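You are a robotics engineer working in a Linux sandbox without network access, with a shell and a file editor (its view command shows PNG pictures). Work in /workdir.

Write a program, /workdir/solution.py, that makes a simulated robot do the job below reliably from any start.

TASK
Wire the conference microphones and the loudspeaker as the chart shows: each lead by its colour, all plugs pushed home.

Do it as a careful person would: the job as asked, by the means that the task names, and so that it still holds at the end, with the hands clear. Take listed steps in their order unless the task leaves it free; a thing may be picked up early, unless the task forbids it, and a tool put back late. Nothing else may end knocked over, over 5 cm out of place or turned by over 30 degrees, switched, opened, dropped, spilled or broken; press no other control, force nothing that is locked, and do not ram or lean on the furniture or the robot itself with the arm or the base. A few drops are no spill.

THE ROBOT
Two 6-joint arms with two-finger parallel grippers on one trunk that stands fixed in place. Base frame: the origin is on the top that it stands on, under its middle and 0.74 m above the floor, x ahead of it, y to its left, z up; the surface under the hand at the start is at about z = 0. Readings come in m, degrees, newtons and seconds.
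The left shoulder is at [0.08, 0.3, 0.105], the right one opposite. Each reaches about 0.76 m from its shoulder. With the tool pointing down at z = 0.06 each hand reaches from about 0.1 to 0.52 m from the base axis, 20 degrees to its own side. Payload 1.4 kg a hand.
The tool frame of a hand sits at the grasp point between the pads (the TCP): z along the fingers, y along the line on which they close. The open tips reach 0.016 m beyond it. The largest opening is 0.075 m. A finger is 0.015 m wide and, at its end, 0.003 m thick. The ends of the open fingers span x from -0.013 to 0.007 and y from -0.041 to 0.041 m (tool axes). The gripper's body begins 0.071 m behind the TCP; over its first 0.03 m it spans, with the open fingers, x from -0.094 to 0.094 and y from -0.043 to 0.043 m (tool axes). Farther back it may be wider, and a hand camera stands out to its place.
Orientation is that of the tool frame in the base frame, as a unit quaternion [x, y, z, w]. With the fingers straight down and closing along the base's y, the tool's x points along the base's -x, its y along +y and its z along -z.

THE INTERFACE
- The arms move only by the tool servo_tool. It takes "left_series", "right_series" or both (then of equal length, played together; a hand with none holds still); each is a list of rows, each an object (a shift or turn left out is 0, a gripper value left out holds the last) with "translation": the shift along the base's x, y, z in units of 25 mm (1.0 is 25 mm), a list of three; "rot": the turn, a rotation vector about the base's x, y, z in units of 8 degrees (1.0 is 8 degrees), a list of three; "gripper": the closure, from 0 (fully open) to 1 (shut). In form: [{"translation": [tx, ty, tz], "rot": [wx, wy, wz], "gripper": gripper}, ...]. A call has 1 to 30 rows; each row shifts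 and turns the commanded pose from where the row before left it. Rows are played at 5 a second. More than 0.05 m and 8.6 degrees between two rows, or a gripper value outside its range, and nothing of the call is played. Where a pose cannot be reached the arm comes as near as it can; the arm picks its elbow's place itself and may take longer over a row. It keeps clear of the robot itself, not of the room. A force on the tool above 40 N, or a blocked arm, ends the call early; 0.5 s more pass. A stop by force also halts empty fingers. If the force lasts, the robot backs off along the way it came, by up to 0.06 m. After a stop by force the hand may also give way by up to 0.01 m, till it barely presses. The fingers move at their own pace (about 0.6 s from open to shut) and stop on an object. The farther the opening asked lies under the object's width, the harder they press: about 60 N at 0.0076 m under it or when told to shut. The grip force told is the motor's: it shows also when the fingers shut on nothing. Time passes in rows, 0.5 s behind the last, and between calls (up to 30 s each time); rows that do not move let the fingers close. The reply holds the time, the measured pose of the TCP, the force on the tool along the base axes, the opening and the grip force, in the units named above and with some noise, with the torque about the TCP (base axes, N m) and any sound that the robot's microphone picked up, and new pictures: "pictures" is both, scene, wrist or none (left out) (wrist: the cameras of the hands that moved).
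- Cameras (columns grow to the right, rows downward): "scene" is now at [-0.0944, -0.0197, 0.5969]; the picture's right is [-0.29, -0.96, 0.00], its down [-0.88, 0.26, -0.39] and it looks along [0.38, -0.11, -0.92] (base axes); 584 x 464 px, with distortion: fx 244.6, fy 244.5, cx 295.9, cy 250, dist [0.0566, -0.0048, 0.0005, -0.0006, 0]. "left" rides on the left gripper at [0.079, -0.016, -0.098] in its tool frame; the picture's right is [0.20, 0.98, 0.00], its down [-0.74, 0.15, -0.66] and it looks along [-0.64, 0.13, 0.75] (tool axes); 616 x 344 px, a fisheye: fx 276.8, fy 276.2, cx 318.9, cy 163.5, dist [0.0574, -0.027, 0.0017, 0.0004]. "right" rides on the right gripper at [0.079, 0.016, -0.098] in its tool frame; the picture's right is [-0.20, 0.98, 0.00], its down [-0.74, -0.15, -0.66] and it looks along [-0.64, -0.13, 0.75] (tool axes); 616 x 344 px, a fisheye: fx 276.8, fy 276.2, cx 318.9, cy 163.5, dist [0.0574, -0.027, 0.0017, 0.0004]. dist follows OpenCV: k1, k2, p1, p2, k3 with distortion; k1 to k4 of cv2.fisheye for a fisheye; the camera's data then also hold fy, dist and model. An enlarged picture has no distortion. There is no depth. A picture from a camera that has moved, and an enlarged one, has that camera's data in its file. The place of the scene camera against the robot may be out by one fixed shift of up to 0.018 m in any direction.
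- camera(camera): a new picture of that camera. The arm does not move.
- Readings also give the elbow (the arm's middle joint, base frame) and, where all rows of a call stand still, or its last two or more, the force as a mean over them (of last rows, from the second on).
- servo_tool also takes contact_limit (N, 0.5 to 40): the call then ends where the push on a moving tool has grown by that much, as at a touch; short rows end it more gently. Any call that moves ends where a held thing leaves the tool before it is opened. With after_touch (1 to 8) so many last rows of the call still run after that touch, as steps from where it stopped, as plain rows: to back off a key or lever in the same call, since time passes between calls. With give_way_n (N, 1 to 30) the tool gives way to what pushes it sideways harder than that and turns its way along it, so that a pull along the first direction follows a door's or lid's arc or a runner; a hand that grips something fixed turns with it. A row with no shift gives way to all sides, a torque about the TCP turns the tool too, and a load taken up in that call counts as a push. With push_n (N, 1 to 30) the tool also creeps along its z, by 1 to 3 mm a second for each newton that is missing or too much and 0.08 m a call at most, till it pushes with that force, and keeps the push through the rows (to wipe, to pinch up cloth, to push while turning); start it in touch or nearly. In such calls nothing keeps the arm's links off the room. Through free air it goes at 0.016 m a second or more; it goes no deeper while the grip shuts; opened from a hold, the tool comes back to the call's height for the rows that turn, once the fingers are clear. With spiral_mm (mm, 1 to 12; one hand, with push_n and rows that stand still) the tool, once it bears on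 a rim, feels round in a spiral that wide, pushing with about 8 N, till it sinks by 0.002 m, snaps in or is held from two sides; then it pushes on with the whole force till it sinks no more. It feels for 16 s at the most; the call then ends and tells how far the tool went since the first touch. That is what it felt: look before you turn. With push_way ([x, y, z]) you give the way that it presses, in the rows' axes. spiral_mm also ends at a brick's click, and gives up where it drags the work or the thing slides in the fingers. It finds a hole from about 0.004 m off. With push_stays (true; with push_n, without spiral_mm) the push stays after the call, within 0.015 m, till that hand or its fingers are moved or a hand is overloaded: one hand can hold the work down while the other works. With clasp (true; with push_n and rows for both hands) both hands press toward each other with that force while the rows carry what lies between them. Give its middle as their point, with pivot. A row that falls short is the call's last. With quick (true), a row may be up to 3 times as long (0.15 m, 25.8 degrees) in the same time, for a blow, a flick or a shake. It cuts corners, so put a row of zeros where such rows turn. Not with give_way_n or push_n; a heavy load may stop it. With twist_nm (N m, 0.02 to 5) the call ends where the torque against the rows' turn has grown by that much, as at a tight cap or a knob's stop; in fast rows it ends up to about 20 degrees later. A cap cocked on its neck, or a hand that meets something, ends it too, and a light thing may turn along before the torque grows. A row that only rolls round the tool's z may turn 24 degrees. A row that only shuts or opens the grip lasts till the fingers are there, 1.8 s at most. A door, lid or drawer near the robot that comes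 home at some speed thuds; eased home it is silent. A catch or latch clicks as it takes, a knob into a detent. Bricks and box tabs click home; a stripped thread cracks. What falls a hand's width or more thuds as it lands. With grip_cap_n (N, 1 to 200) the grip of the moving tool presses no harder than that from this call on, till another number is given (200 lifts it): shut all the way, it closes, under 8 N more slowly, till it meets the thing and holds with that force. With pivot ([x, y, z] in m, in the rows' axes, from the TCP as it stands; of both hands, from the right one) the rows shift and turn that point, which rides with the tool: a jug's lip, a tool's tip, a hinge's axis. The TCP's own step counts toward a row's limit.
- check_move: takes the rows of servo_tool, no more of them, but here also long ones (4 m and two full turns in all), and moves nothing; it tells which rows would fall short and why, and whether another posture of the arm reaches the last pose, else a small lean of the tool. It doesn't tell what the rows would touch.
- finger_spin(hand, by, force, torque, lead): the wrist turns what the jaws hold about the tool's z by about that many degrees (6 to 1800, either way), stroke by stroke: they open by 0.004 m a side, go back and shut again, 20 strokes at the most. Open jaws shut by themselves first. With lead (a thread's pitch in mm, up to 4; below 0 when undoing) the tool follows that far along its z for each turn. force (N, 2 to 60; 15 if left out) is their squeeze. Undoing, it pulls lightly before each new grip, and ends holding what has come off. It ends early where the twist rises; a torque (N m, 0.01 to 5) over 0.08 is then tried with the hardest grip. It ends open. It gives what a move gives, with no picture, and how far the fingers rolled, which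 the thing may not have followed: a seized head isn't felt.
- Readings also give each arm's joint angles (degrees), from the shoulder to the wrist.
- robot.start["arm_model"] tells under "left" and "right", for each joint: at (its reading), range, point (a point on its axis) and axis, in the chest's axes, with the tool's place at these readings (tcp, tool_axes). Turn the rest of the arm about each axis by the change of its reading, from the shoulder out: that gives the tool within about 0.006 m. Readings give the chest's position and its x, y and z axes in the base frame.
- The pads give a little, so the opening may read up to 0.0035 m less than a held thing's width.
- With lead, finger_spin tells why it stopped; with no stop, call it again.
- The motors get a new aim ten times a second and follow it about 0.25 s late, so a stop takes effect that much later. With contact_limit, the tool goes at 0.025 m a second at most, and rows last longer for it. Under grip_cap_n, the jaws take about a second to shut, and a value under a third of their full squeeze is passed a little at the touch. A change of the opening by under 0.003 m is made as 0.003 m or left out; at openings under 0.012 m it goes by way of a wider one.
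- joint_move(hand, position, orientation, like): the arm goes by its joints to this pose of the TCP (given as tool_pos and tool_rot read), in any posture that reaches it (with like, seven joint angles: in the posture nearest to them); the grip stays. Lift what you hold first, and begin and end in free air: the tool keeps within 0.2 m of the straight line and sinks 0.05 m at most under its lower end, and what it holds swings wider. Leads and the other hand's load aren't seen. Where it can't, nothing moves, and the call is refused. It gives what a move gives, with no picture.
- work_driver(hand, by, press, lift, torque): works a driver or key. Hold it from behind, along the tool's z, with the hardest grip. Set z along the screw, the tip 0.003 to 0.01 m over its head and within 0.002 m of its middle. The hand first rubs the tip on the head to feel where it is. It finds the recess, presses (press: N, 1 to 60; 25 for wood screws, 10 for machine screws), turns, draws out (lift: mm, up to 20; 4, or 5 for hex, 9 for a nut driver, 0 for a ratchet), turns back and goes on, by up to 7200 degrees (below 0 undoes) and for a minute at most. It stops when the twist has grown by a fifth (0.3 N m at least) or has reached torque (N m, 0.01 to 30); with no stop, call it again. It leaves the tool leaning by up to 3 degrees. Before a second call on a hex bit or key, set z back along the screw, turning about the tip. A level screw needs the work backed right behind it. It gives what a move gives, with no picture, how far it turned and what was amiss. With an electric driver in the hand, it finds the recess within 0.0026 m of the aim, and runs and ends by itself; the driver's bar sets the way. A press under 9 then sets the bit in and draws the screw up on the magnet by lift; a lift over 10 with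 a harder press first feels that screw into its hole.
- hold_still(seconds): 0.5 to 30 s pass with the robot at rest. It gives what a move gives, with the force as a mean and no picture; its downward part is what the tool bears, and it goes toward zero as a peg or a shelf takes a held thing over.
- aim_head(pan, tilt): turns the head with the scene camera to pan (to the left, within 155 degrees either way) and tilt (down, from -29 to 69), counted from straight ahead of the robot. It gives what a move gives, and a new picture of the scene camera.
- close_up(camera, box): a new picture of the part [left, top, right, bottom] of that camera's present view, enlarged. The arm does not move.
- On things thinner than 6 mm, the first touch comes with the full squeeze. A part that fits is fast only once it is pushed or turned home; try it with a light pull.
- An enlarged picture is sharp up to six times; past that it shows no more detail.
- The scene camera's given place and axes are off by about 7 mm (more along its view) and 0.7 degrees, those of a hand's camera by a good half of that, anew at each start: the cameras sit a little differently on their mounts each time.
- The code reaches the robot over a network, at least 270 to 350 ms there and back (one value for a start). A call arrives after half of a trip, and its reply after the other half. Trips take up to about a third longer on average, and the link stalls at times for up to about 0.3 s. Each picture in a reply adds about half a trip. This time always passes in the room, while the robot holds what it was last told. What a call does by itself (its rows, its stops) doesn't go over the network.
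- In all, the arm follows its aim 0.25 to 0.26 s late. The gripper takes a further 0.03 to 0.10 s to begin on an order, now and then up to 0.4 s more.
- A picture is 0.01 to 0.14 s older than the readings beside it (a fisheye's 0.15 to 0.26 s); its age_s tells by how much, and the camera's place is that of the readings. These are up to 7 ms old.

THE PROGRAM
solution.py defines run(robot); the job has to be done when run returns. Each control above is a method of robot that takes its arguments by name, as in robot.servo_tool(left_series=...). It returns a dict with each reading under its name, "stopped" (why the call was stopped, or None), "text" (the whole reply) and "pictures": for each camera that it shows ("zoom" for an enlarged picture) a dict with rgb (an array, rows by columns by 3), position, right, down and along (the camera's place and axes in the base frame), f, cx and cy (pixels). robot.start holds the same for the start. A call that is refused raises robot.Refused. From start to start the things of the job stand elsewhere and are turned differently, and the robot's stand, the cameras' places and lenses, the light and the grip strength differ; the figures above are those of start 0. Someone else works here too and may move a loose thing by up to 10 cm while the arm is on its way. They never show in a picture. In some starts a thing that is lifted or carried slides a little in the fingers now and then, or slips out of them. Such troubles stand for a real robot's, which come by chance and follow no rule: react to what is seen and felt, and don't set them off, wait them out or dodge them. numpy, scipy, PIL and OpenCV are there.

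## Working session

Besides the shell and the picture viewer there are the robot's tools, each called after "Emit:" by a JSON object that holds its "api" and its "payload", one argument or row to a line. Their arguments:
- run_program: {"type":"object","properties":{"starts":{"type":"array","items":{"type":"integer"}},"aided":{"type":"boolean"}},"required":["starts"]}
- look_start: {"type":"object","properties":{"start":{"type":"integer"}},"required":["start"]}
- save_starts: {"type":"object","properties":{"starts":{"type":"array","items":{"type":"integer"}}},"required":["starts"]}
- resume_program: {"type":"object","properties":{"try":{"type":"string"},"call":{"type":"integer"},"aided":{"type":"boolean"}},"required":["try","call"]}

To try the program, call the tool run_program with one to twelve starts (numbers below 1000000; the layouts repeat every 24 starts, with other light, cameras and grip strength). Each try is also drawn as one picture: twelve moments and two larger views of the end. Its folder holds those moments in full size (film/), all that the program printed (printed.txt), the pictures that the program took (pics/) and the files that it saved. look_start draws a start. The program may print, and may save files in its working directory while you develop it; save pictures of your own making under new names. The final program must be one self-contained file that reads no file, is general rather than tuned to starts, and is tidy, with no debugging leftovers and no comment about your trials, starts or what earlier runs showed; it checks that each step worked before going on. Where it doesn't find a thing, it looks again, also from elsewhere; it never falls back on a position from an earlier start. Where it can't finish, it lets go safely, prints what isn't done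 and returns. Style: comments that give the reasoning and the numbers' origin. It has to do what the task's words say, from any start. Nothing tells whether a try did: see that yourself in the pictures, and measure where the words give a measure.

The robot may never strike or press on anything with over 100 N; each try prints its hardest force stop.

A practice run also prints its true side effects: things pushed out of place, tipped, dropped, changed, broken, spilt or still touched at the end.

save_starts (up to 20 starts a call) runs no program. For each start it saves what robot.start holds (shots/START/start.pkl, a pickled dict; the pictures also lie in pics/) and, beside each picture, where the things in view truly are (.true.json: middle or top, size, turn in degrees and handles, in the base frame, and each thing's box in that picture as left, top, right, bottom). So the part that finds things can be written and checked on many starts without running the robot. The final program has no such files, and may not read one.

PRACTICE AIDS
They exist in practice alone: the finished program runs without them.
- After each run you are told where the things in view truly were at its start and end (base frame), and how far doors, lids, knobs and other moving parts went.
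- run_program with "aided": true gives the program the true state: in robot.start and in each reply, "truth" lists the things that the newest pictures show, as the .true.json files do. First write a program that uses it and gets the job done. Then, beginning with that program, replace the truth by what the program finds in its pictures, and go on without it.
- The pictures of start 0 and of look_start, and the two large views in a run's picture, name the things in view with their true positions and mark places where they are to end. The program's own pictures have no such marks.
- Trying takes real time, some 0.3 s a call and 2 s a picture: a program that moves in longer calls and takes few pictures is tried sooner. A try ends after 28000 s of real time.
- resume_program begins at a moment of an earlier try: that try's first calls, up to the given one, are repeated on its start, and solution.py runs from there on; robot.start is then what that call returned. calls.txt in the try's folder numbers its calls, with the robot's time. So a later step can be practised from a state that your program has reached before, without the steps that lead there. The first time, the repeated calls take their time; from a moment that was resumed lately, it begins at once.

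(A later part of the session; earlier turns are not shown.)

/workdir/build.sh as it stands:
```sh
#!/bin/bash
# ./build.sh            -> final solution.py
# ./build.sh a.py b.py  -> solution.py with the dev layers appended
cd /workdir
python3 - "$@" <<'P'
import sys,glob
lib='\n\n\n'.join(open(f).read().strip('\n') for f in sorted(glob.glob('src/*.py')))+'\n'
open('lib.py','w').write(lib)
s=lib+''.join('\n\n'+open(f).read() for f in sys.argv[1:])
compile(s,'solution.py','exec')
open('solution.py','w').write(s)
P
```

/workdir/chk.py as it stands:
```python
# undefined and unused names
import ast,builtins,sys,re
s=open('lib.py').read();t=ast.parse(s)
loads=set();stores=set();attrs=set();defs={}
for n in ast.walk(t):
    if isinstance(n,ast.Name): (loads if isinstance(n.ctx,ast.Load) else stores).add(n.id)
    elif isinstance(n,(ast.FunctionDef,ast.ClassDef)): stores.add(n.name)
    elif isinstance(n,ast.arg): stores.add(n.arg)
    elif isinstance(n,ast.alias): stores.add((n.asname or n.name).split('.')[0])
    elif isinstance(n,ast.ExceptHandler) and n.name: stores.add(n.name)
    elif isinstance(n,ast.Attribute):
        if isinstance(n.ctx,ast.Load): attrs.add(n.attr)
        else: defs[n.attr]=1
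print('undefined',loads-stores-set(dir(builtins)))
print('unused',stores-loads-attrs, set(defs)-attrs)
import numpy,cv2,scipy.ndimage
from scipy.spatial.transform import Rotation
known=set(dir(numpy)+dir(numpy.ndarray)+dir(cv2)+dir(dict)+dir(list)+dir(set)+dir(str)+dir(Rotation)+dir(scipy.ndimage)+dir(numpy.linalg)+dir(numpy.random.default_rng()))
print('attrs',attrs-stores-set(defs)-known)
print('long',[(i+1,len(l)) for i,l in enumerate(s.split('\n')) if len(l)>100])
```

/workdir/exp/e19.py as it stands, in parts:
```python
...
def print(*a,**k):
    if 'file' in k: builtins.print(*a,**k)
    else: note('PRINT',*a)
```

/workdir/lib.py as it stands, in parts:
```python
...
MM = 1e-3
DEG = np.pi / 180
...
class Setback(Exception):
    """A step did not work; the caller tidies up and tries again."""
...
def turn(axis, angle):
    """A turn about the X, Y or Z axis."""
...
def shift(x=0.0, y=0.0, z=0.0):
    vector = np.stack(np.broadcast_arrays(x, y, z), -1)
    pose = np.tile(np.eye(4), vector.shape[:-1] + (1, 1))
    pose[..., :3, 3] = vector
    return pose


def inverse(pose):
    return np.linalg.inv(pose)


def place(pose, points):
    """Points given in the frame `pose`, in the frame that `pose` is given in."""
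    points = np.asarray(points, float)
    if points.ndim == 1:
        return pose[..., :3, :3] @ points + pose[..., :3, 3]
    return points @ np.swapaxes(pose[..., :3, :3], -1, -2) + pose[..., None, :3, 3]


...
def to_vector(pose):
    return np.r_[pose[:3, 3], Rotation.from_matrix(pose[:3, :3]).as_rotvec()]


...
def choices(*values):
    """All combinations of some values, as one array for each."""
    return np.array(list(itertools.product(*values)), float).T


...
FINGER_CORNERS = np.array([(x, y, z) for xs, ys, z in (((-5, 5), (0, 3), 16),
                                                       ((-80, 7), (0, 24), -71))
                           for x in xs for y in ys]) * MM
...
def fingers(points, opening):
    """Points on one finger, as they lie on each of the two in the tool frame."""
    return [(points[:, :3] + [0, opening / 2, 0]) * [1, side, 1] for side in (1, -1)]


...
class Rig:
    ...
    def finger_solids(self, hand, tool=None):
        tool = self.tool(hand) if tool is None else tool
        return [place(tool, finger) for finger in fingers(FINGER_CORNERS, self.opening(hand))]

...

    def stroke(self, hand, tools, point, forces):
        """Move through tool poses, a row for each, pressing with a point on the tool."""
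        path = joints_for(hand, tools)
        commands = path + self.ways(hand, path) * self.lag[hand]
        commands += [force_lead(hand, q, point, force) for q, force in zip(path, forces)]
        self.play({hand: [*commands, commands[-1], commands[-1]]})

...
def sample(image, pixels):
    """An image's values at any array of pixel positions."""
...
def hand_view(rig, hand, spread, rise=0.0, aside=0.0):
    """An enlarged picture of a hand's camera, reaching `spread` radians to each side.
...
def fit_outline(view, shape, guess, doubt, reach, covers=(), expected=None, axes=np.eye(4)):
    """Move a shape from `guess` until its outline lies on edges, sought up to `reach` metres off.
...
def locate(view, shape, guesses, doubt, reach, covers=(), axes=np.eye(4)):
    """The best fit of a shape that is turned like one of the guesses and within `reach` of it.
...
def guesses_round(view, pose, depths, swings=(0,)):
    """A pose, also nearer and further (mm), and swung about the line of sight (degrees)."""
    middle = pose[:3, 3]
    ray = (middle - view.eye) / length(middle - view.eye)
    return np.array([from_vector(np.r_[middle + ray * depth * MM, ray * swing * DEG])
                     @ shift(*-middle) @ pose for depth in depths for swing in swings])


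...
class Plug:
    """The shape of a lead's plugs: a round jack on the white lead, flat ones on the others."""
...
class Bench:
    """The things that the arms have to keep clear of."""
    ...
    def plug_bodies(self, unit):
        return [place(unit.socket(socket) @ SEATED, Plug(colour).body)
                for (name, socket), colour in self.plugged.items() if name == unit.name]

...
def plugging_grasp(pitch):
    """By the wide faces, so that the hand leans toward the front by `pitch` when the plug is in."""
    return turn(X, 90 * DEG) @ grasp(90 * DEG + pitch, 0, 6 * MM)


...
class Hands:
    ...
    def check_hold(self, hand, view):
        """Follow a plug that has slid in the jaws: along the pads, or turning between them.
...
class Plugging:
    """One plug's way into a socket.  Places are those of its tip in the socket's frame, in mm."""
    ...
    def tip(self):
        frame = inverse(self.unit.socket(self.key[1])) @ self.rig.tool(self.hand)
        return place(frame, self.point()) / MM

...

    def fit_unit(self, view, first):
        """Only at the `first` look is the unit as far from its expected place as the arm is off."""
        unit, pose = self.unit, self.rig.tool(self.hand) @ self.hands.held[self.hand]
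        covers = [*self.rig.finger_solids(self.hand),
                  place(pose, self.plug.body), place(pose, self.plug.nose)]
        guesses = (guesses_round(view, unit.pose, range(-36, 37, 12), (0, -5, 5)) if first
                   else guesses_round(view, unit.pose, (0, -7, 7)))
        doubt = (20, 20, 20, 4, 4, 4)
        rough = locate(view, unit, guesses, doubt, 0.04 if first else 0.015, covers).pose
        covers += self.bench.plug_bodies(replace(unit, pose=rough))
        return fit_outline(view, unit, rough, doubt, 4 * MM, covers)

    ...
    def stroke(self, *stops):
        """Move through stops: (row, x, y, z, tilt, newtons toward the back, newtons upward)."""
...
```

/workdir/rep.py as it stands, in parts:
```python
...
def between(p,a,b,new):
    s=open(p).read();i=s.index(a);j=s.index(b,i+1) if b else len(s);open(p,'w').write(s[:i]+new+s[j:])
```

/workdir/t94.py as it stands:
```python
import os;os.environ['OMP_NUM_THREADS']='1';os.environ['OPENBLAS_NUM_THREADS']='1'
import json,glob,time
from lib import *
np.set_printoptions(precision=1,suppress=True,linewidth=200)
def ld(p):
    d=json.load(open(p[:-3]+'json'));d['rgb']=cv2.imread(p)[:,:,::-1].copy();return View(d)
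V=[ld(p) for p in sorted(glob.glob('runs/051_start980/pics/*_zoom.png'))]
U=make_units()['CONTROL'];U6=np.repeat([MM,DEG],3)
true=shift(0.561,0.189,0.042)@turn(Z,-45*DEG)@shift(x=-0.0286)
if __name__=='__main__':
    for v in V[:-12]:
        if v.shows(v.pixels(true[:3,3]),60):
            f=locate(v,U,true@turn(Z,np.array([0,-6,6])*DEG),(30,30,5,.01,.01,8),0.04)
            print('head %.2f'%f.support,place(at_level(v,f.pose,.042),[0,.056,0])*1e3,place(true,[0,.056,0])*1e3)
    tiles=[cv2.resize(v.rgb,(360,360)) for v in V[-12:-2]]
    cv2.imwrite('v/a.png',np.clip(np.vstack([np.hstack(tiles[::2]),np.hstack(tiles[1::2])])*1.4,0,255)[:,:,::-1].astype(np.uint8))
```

View /workdir/v/a.png

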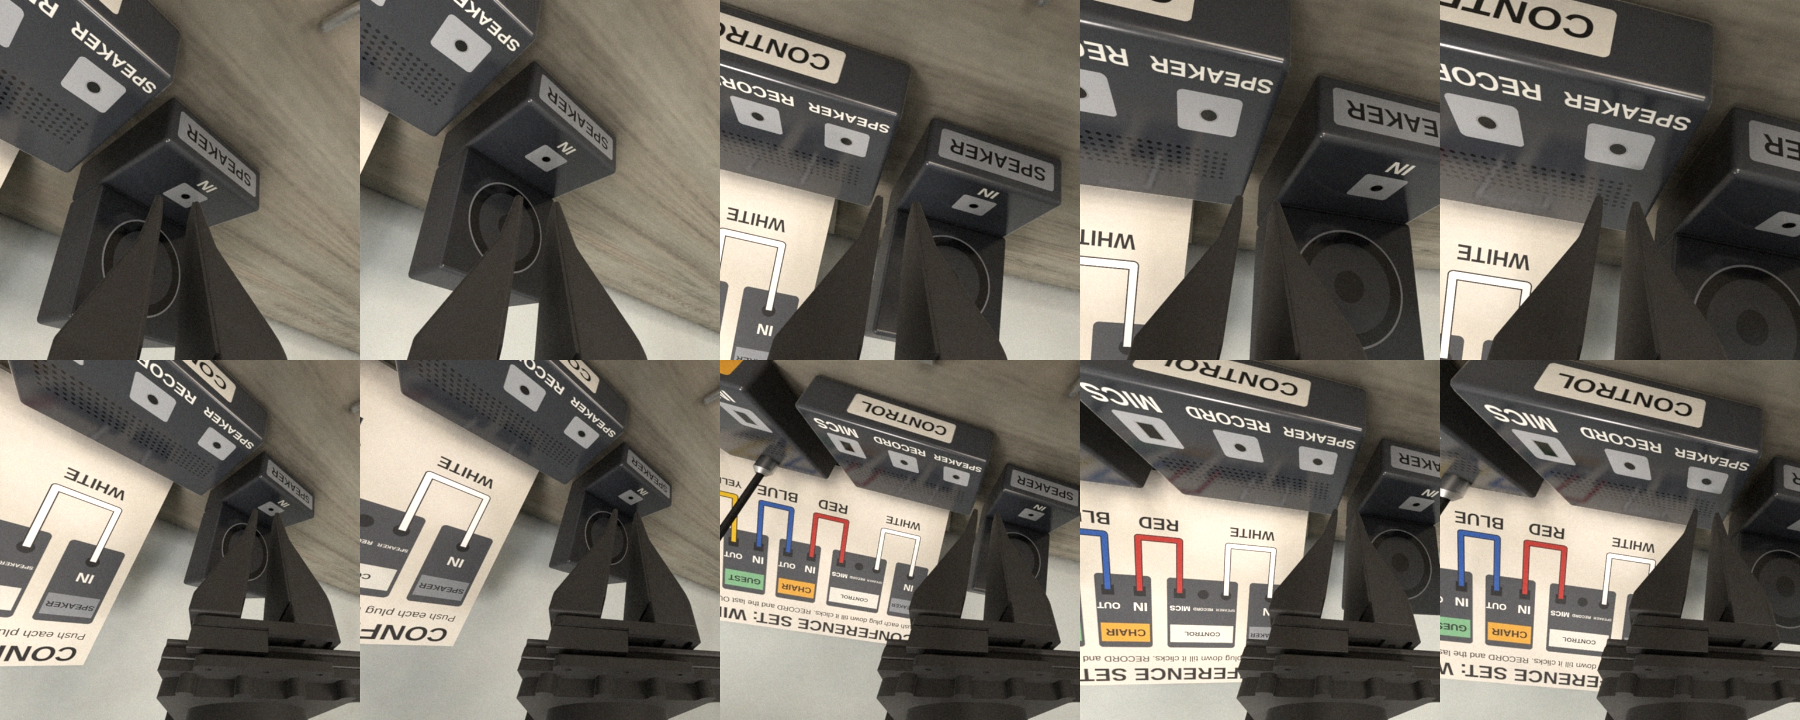

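```bash
cd /workdir && cat > t95.py <<'E'
from t94 import *
from multiprocessing import Pool
cv2.setNumThreads(1)
W=V[-11:-2:2];doubt=(20,20,20,4,4,4)
def trial(a):
    i,e,yaw=a;v=W[i];g=shift(*np.array(e)*MM)@true@turn(Z,yaw*DEG)
    t=time.process_time()
    x,y=choices((0,-24,24),(0,-24,24))*MM
    guesses=np.vstack([guesses_round(v,p,(0,-12,12),(0,-5,5)) for p in g@shift(x,y)])
    r=locate(v,U,guesses,doubt,0.018)
    f=fit_outline(v,U,r.pose,doubt,4*MM)
    return '%d %s n=%d sup %.2f err %s rot %s %.1fs'%(i,e,len(guesses),f.support,(place(f.pose,[0,.056,0])-[.5836,.2462,.0421])*1e3,to_vector(inverse(true)@f.pose)[3:]/DEG,time.process_time()-t)
if __name__=='__main__':
    jobs=[(i,e,y) for e,y in (((14,30.5,0),1.5),((-25,10,6),-3),((25,-22,-8),2)) for i in (0,1,3,4)]
    for r in Pool(2).imap(trial,jobs): print(r,flush=True)
E
time python t95.py
```

```text
0 (14, 30.5, 0) n=81 sup 0.88 err [ 1.4  2.6 -0.3] rot [ 2.1 -0.3 -1.8] 4.4s
1 (14, 30.5, 0) n=81 sup 0.86 err [4.8 2.9 2.8] rot [ 1.7 -0.6 -2.3] 3.7s
3 (14, 30.5, 0) n=81 sup 0.93 err [ 1.6 -2.6  0.3] rot [ 2.1 -0.1 -2.2] 4.0s
4 (14, 30.5, 0) n=81 sup 0.93 err [ 0.9 -3.8  0.2] rot [ 1.9 -0.3 -2.4] 3.8s
0 (-25, 10, 6) n=81 sup 0.88 err [ 1.4  2.6 -0.3] rot [ 2.1 -0.3 -1.8] 5.8s
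1 (-25, 10, 6) n=81 sup 0.86 err [4.8 2.9 2.8] rot [ 1.7 -0.6 -2.3] 5.5s
3 (-25, 10, 6) n=81 sup 0.93 err [ 1.6 -2.6  0.3] rot [ 2.1 -0.1 -2.2] 4.7s
4 (-25, 10, 6) n=81 sup 0.93 err [ 0.9 -3.8  0.2] rot [ 1.9 -0.3 -2.4] 4.3s
0 (25, -22, -8) n=81 sup 0.88 err [ 1.4  2.6 -0.3] rot [ 2.1 -0.3 -1.8] 4.1s
1 (25, -22, -8) n=81 sup 0.86 err [4.8 2.9 2.8] rot [ 1.7 -0.6 -2.3] 4.0s
3 (25, -22, -8) n=81 sup 0.93 err [ 1.6 -2.6  0.3] rot [ 2.1 -0.1 -2.2] 3.6s
4 (25, -22, -8) n=81 sup 0.93 err [ 0.9 -3.8  0.2] rot [ 1.9 -0.3 -2.4] 3.2s
real	0m26.888s
user	0m51.282s
sys	0m0.706s
```

```bash
cd /workdir && python - <<'E'
from rep import *
between('src/87_plugging.py','    def fit_unit(self','    def stroke(','''    def fit_unit(self, view, guesses, reach):
        unit, pose = self.unit, self.rig.tool(self.hand) @ self.hands.held[self.hand]
        covers = [*self.rig.finger_solids(self.hand),
                  place(pose, self.plug.body), place(pose, self.plug.nose)]
        doubt = (20, 20, 20, 4, 4, 4)
        rough = locate(view, unit, guesses, doubt, reach, covers).pose
        covers += self.bench.plug_bodies(replace(unit, pose=rough))
        return fit_outline(view, unit, rough, doubt, 4 * MM, covers)

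    def look(self, first=False):
        """Where the tip is, from a picture that shows both the plug and the unit."""
        view, pose = hand_view(self.rig, self.hand, 0.45, 0.15), self.unit.pose
        self.hands.check_hold(self.hand, view)
        guesses = (guesses_round(view, pose, range(-36, 37, 12), (0, -5, 5)) if first
                   else guesses_round(view, pose, (0, -7, 7)))
        fit = self.fit_unit(view, guesses, 0.04 if first else 0.015)
        self.unit.pose = fit.pose if fit.support >= 0.45 else self.look_wider(view)
        return self.tip()

    def look_wider(self, narrow):
        """The pose of a unit that may lie mostly outside a `narrow` view.

        At so wide an angle its outline changes much with its place, so the guesses are spread out.
        Among so many, a chance fit is likelier, and it takes more support to be believed.
        """
        unit, steps = self.unit, np.array([0, -24, 24]) * MM
        x, _, z = place(narrow.from_base, unit.pose[:3, 3])
        view = hand_view(self.rig, self.hand, 0.6, 0.15, np.clip(np.arctan2(x, z), -0.25, 0.25))
        guesses = np.vstack([guesses_round(view, pose, (0, -12, 12), (0, -5, 5))
                             for pose in unit.pose @ shift(*choices(steps, steps))])
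        fit = self.fit_unit(view, guesses, 0.018)
        if fit.support < 0.55:
            raise Setback(f"the {self.hand} camera does not show {unit.name}")
        return fit.pose

''')
E
./build.sh && python chk.py && cat > t96.py <<'E'
from t94 import *
import lib,final_050 as old
from types import SimpleNamespace as NS
# sample() must give what it gave
R=np.random.default_rng(1)
for im in (V[0].rgb,V[0].rgb[...,0].copy()):
    for sh in ((7,2),(1024,2),(5,9,2),(11,11,300,2)):
        p=R.uniform(-20,600,sh);assert np.array_equal(sample(im,p),old.sample(im,p));q=p[...,::-1];assert np.array_equal(sample(im,q),old.sample(im,q))
print('sample same')
# the real look() on the saved picture pairs
for i in range(5):
    pair=iter(V[-12+2*i:-10+2*i]);n=V[-12+2*i]
    lib.hand_view=lambda *a:next(pair)
    tool=n.pose@inverse(np.array([[.2,-.74,-.64,.079],[.98,.15,.13,-.016],[0,-.66,.75,-.098],[0,0,0,1]]))
    p=Plugging.__new__(Plugging);p.hand='left';p.key=('CONTROL','SPEAKER');p.plug=Plug('white');p.bench=Bench()
    p.bench.plugged[('CONTROL','MICS')]='red'
    p.unit=replace(U,pose=shift(.014,.0305)@true)
    p.rig=NS(tool=lambda h:tool,finger_solids=lambda h:[place(tool,f) for f in fingers(FINGER_CORNERS,.013)])
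    p.hands=NS(check_hold=lambda *a:None,held={'left':inverse(plugging_grasp(36*DEG))})
    print(i,p.look(True),place(p.unit.pose,[0,.056,0])*1e3,'wide' if next(pair,None) is None else 'narrow')
E
python t96.py; for d in runs/050_*; do echo $d $(stat -c %y $d/pics/000_scene.png $(ls $d/pics/*zoom.png | tail -1) $d/film.png | cut -c12-19); done; for d in runs/049_*; do echo $d $(stat -c %y $d/pics/000_scene.png $(ls $d/pics/*zoom.png | tail -1) $d/film.png | cut -c12-19); done
```

```text
undefined set()
unused {'_', '__init__'} set()
attrs {'Refused', 'query', 'equations', 'product', 'fun', 'default_rng'}
long []
sample same
0 [-54.   28.4  40.2] [585.  248.8  41.8] wide
1 [-59.1  24.9  67. ] [588.4 249.1  44.9] wide
2 [-71.8  29.9  30.3] [583.9 245.2  41.4] narrow
3 [-12.   27.2   7.2] [585.2 243.6  42.4] wide
4 [ -6.3   3.8 -10.8] [584.4 242.4  42.4] wide
runs/050_start960 00:00:00 00:00:00 00:00:00
runs/050_start961 00:00:00 00:00:00 00:00:00
runs/050_start963 00:00:00 00:00:00 00:00:00
runs/050_start964 00:00:00 00:00:00 00:00:00
runs/050_start966 00:00:00 00:00:00 00:00:00
runs/050_start969 00:00:00 00:00:00 00:00:00
runs/050_start970 00:00:00 00:00:00 00:00:00
runs/050_start971 00:00:00 00:00:00 00:00:00
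runs/050_start972 00:00:00 00:00:00 00:00:00
runs/050_start980 00:00:00 00:00:00 00:00:00
runs/050_start982 00:00:00 00:00:00 00:00:00
runs/050_start983 00:00:00 00:00:00 00:00:00
runs/049_start722 00:00:00 00:00:00 00:00:00
runs/049_start725 00:00:00 00:00:00 00:00:00
runs/049_start727 00:00:00 00:00:00 00:00:00
runs/049_start728 00:00:00 00:00:00 00:00:00
runs/049_start733 00:00:00 00:00:00 00:00:00
runs/049_start734 00:00:00 00:00:00 00:00:00
runs/049_start735 00:00:00 00:00:00 00:00:00
runs/049_start736 00:00:00 00:00:00 00:00:00
runs/049_start737 00:00:00 00:00:00 00:00:00
runs/049_start738 00:00:00 00:00:00 00:00:00
runs/049_start739 00:00:00 00:00:00 00:00:00
runs/049_start741 00:00:00 00:00:00 00:00:00
```

```bash
cd /workdir && ./build.sh && cmp solution.py lib.py && cp solution.py final_052.py && rm -rf src_v12 && cp -r src src_v12 && grep -cE "open\(|pickle|imwrite|truth|CAMS" solution.py; ls runs | grep -E "start(1202|1205|1207)$"
```

```text
0
```

Emit:
{"api": "run_program", "payload": {
  "starts": [1202,1205,1207]
}}

```text
start 1202: the program ran to its end; ended at 1355 s after 546 calls; force stops 0; side effects: none; picture: runs/052_start1202/film.png
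truly, at the start (base frame, m): white lead middle [0.197, 0.165, 0.004]; white plug middle [0.26, 0.239, 0.008], turned -62.0 degrees; white plug middle [0.295, 0.177, 0.007], turned -62.0 degrees; red lead middle [0.208, 0.093, 0.005]; red plug middle [0.303, 0.108, 0.008], turned -103.0 degrees; red plug middle [0.287, 0.038, 0.008], turned -103.0 degrees; blue lead middle [0.221, -0.103, 0.003]; blue plug middle [0.29, -0.036, 0.008], turned -68.0 degrees; blue plug middle [0.317, -0.103, 0.008], turned -68.0 degrees; yellow lead middle [0.247, -0.295, 0.003]; yellow plug middle [0.343, -0.308, 0.008], turned -120.0 degrees; yellow plug middle [0.307, -0.37, 0.008], turned -120.0 degrees; loudspeaker middle [0.459, 0.308, 0.076], turned -86.0 degrees; clerk microphone middle [0.485, -0.35, 0.115], turned -92.0 degrees; guest microphone middle [0.458, -0.197, 0.115], turned -84.0 degrees; control unit middle [0.46, 0.141, 0.021], turned -87.0 degrees
truly, at the end (base frame, m): white lead middle [0.44, 0.256, 0.102]; white plug middle [0.429, 0.196, 0.047], turned 74.0 degrees; white plug middle [0.43, 0.306, 0.047], turned 70.0 degrees; red lead middle [0.443, 0.014, 0.091]; red plug middle [0.434, -0.016, 0.055], turned -1.0 degrees; red plug middle [0.433, 0.084, 0.055], turned 2.0 degrees; blue lead middle [0.441, -0.119, 0.112]; blue plug middle [0.434, -0.084, 0.055], turned 0.0 degrees; blue plug middle [0.425, -0.166, 0.055], turned -174.0 degrees; yellow lead middle [0.449, -0.256, 0.072]; yellow plug middle [0.432, -0.234, 0.055], turned 6.0 degrees; yellow plug middle [0.457, -0.315, 0.055], turned 178.0 degrees; loudspeaker middle [0.459, 0.308, 0.076], turned -86.0 degrees; guest microphone middle [0.458, -0.197, 0.115], turned -84.0 degrees; clerk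 microphone middle [0.485, -0.35, 0.115], turned -92.0 degrees; control unit middle [0.46, 0.141, 0.021], turned -87.0 degrees

start 1205: the program ran to its end; ended at 1243 s after 483 calls; force stops 0; side effects: none; picture: runs/052_start1205/film.png
truly, at the start (base frame, m): white lead middle [0.224, 0.293, 0.003]; white plug middle [0.32, 0.313, 0.008], turned -100.0 degrees; white plug middle [0.308, 0.242, 0.008], turned -99.0 degrees; red lead middle [0.249, 0.106, 0.003]; red plug middle [0.344, 0.125, 0.008], turned -100.0 degrees; red plug middle [0.331, 0.054, 0.008], turned -100.0 degrees; blue lead middle [0.204, -0.133, 0.005]; blue plug middle [0.278, -0.071, 0.008], turned -73.0 degrees; blue plug middle [0.3, -0.141, 0.008], turned -73.0 degrees; yellow lead middle [0.247, -0.227, 0.003]; yellow plug middle [0.344, -0.23, 0.008], turned -114.0 degrees; yellow plug middle [0.314, -0.296, 0.008], turned -114.0 degrees; loudspeaker middle [0.484, 0.304, 0.076], turned -94.0 degrees; clerk microphone middle [0.456, -0.344, 0.115], turned -91.0 degrees; control unit middle [0.463, 0.13, 0.021], turned -90.0 degrees; guest microphone middle [0.463, -0.2, 0.115], turned -90.0 degrees
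truly, at the end (base frame, m): white lead middle [0.462, 0.245, 0.124]; white plug middle [0.434, 0.186, 0.047], turned 58.0 degrees; white plug middle [0.455, 0.306, 0.047], turned 54.0 degrees; red lead middle [0.44, 0.005, 0.099]; red plug middle [0.432, -0.021, 0.055], turned -3.0 degrees; red plug middle [0.434, 0.074, 0.055], turned -180.0 degrees; blue lead middle [0.439, -0.098, 0.111]; blue plug middle [0.434, -0.166, 0.055], turned 180.0 degrees; blue plug middle [0.429, -0.089, 0.055], turned -2.0 degrees; yellow lead middle [0.437, -0.269, 0.1]; yellow plug middle [0.427, -0.31, 0.055], turned -1.0 degrees; yellow plug middle [0.433, -0.234, 0.055], turned 0.0 degrees; loudspeaker middle [0.484, 0.304, 0.076], turned -94.0 degrees; clerk microphone middle [0.456, -0.344, 0.115], turned -91.0 degrees; guest microphone middle [0.463, -0.2, 0.115], turned -90.0 degrees; control unit middle [0.463, 0.13, 0.021], turned -90.0 degrees

start 1207: the program ran to its end; ended at 1576 s after 642 calls; force stops 1, the hardest at 40 N; side effects: none; picture: runs/052_start1207/film.png
truly, at the start (base frame, m): white lead middle [0.164, 0.186, 0.004]; white plug middle [0.248, 0.244, 0.008], turned -75.0 degrees; white plug middle [0.26, 0.161, 0.007], turned -83.0 degrees; red lead middle [0.224, 0.069, 0.005]; red plug middle [0.306, 0.125, 0.008], turned -76.0 degrees; red plug middle [0.317, 0.054, 0.008], turned -77.0 degrees; blue lead middle [0.22, -0.061, 0.004]; blue plug middle [0.317, -0.053, 0.008], turned -105.0 degrees; blue plug middle [0.296, -0.121, 0.008], turned -107.0 degrees; yellow lead middle [0.244, -0.2, 0.003]; yellow plug middle [0.34, -0.21, 0.008], turned -118.0 degrees; yellow plug middle [0.307, -0.273, 0.008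], turned -118.0 degrees; loudspeaker middle [0.457, 0.293, 0.076], turned -88.0 degrees; clerk microphone middle [0.487, -0.349, 0.115], turned -98.0 degrees; guest microphone middle [0.456, -0.197, 0.115], turned -87.0 degrees; control unit middle [0.463, 0.13, 0.021], turned -90.0 degrees
truly, at the end (base frame, m): white lead middle [0.442, 0.227, 0.071]; white plug middle [0.428, 0.292, 0.047], turned -58.0 degrees; white plug middle [0.434, 0.186, 0.047], turned 68.0 degrees; red lead middle [0.452, 0.028, 0.072]; red plug middle [0.434, 0.074, 0.055], turned -179.0 degrees; red plug middle [0.431, -0.019, 0.055], turned -4.0 degrees; blue lead middle [0.434, -0.124, 0.09]; blue plug middle [0.427, -0.087, 0.055], turned 177.0 degrees; blue plug middle [0.425, -0.164, 0.055], turned -178.0 degrees; yellow lead middle [0.448, -0.255, 0.077]; yellow plug middle [0.462, -0.311, 0.055], turned -8.0 degrees; yellow plug middle [0.428, -0.232, 0.055], turned 3.0 degrees; loudspeaker middle [0.457, 0.293, 0.076], turned -88.0 degrees; guest microphone middle [0.455, -0.197, 0.115], turned -88.0 degrees; clerk microphone middle [0.487, -0.349, 0.115], turned -98.0 degrees; control unit middle [0.463, 0.13, 0.021], turned -90.0 degrees
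Setback with the yellow lead: the yellow plug does not snap into GUEST OUT
```

```bash
cd /workdir && cmp solution.py final_052.py && cmp solution.py runs/052_start1207/solution.py && python chk.py && ls runs/052_start1207/film && python - <<'E'
import cv2,glob,numpy as np
runs=['050_start%d'%s for s in (969,970,971,972,980,982,983)]+['052_start%d'%s for s in (1202,1205,1207)]
tiles=[]
for r in runs:
    pics=sorted(glob.glob(f'runs/{r}/pics/*_zoom.png'),key=lambda p:int(p.split('/')[-1].split('_')[0]))[-5:]
    im=np.hstack([cv2.resize(cv2.imread(pics[k]),(460,364),interpolation=cv2.INTER_AREA) for k in (1,3)])
    im=np.clip(im*1.35,0,255).astype(np.uint8);cv2.putText(im,r[9:],(6,350),0,.8,(0,255,0),2);tiles.append(im)
cv2.imwrite('v/a.png',np.vstack([np.hstack(tiles[i:i+2]) for i in range(0,10,2)]))
E
```

```text
undefined set()
unused {'_', '__init__'} set()
attrs {'Refused', 'fun', 'product', 'query', 'default_rng', 'equations'}
long []
00_0s.png
01_51s.png
02_94s.png
03_159s.png
04_231s.png
05_369s.png
06_519s.png
07_763s.png
08_894s.png
09_1111s.png
10_1297s.png
11_1576s.png
```

View /workdir/v/a.png

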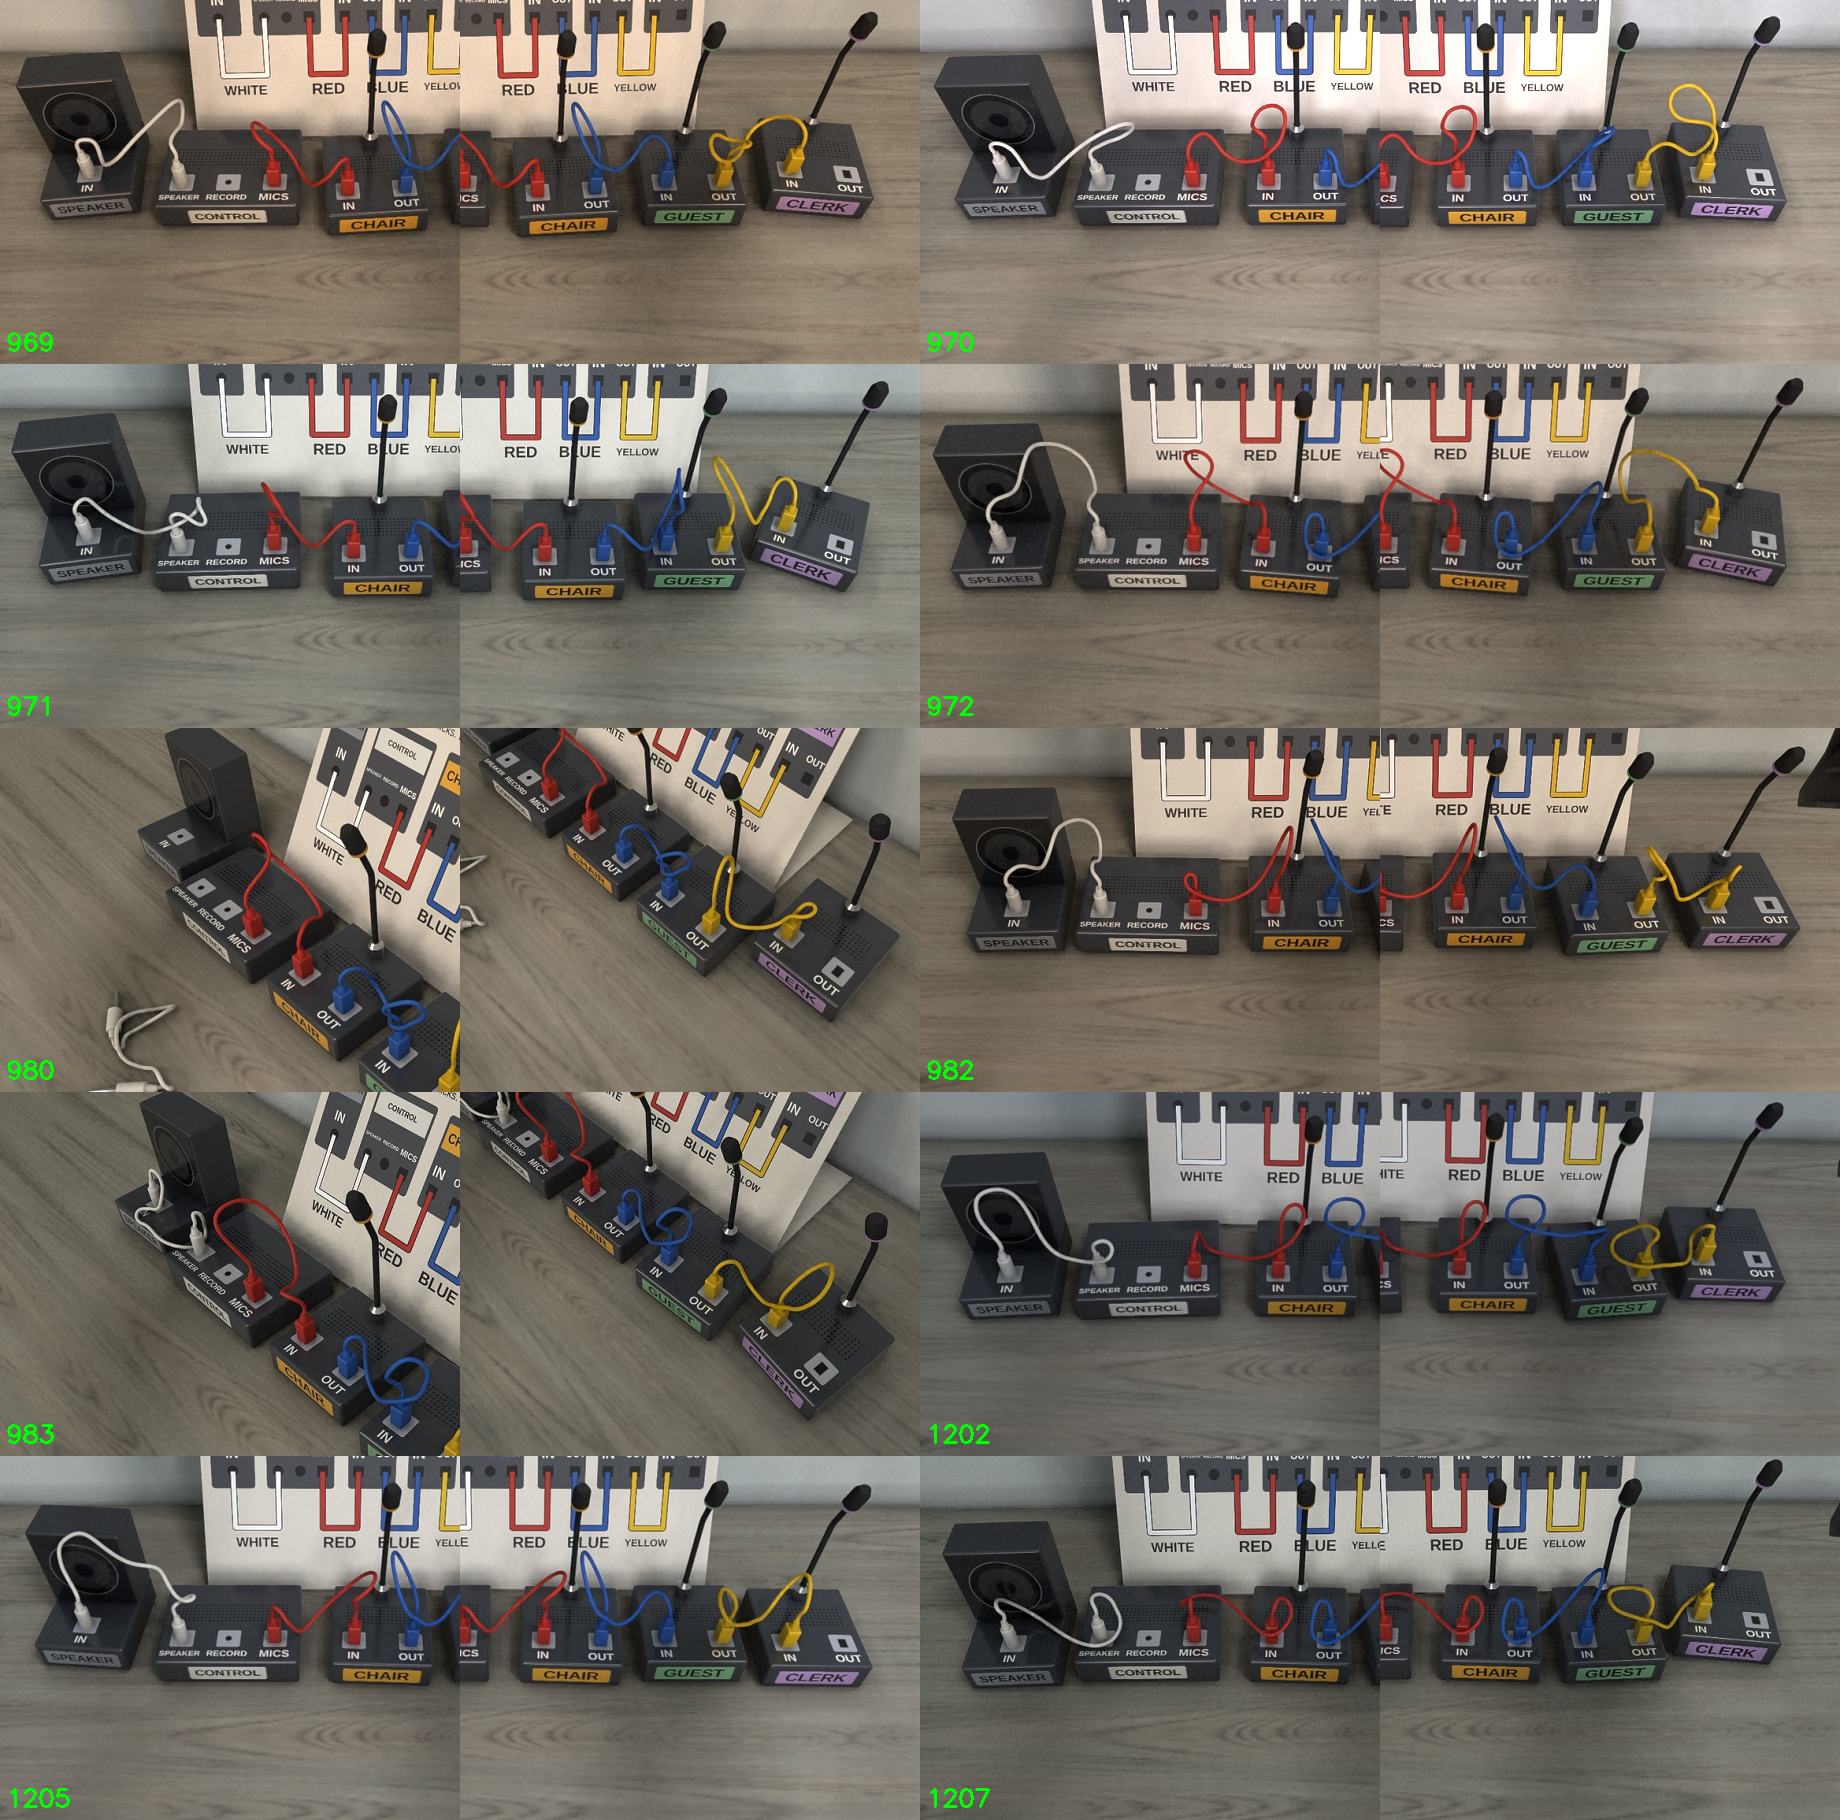

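View /workdir/runs/052_start1207/film.png

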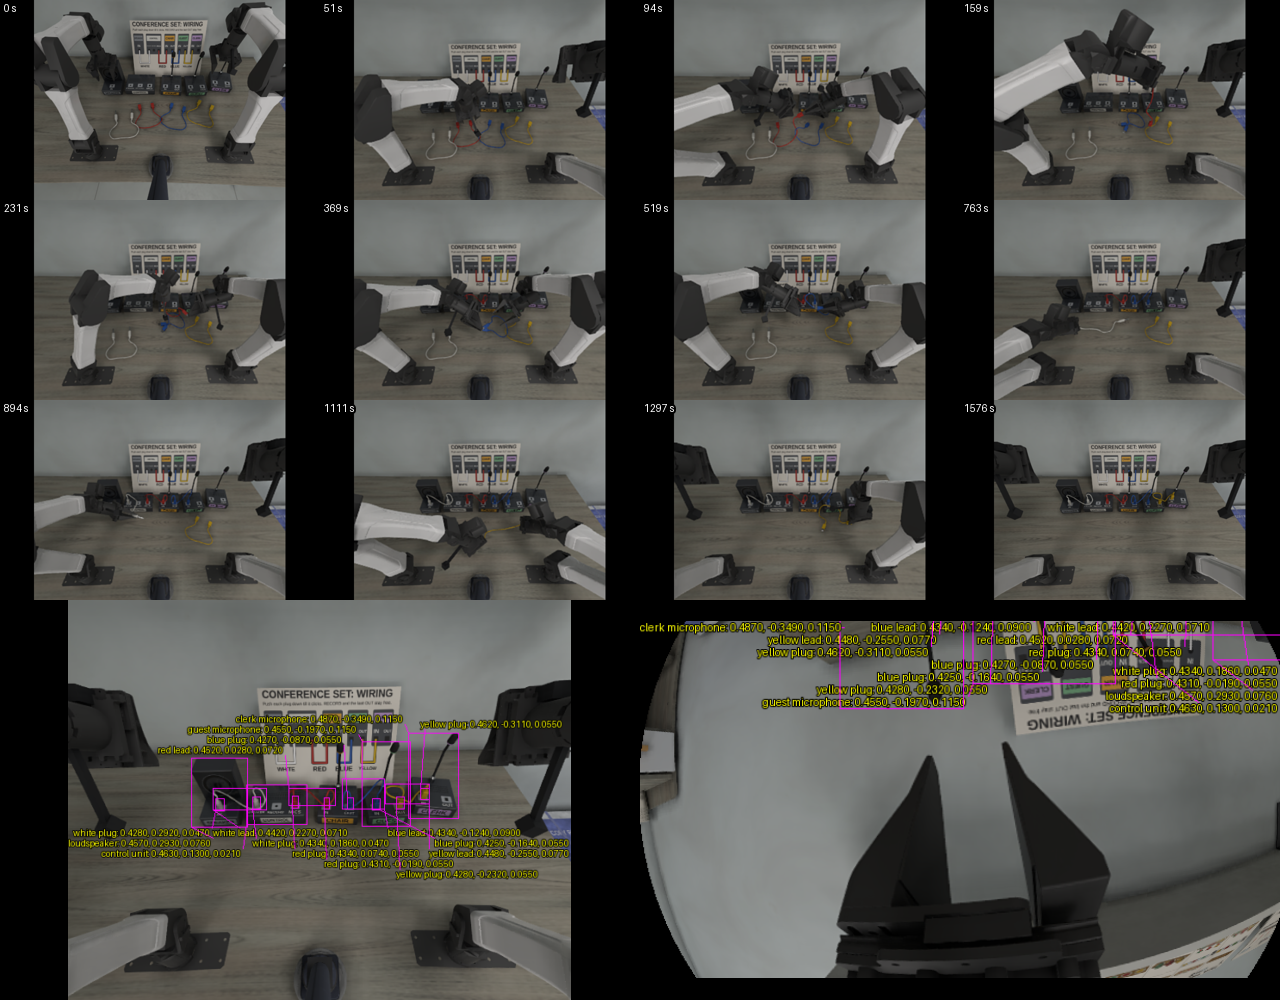

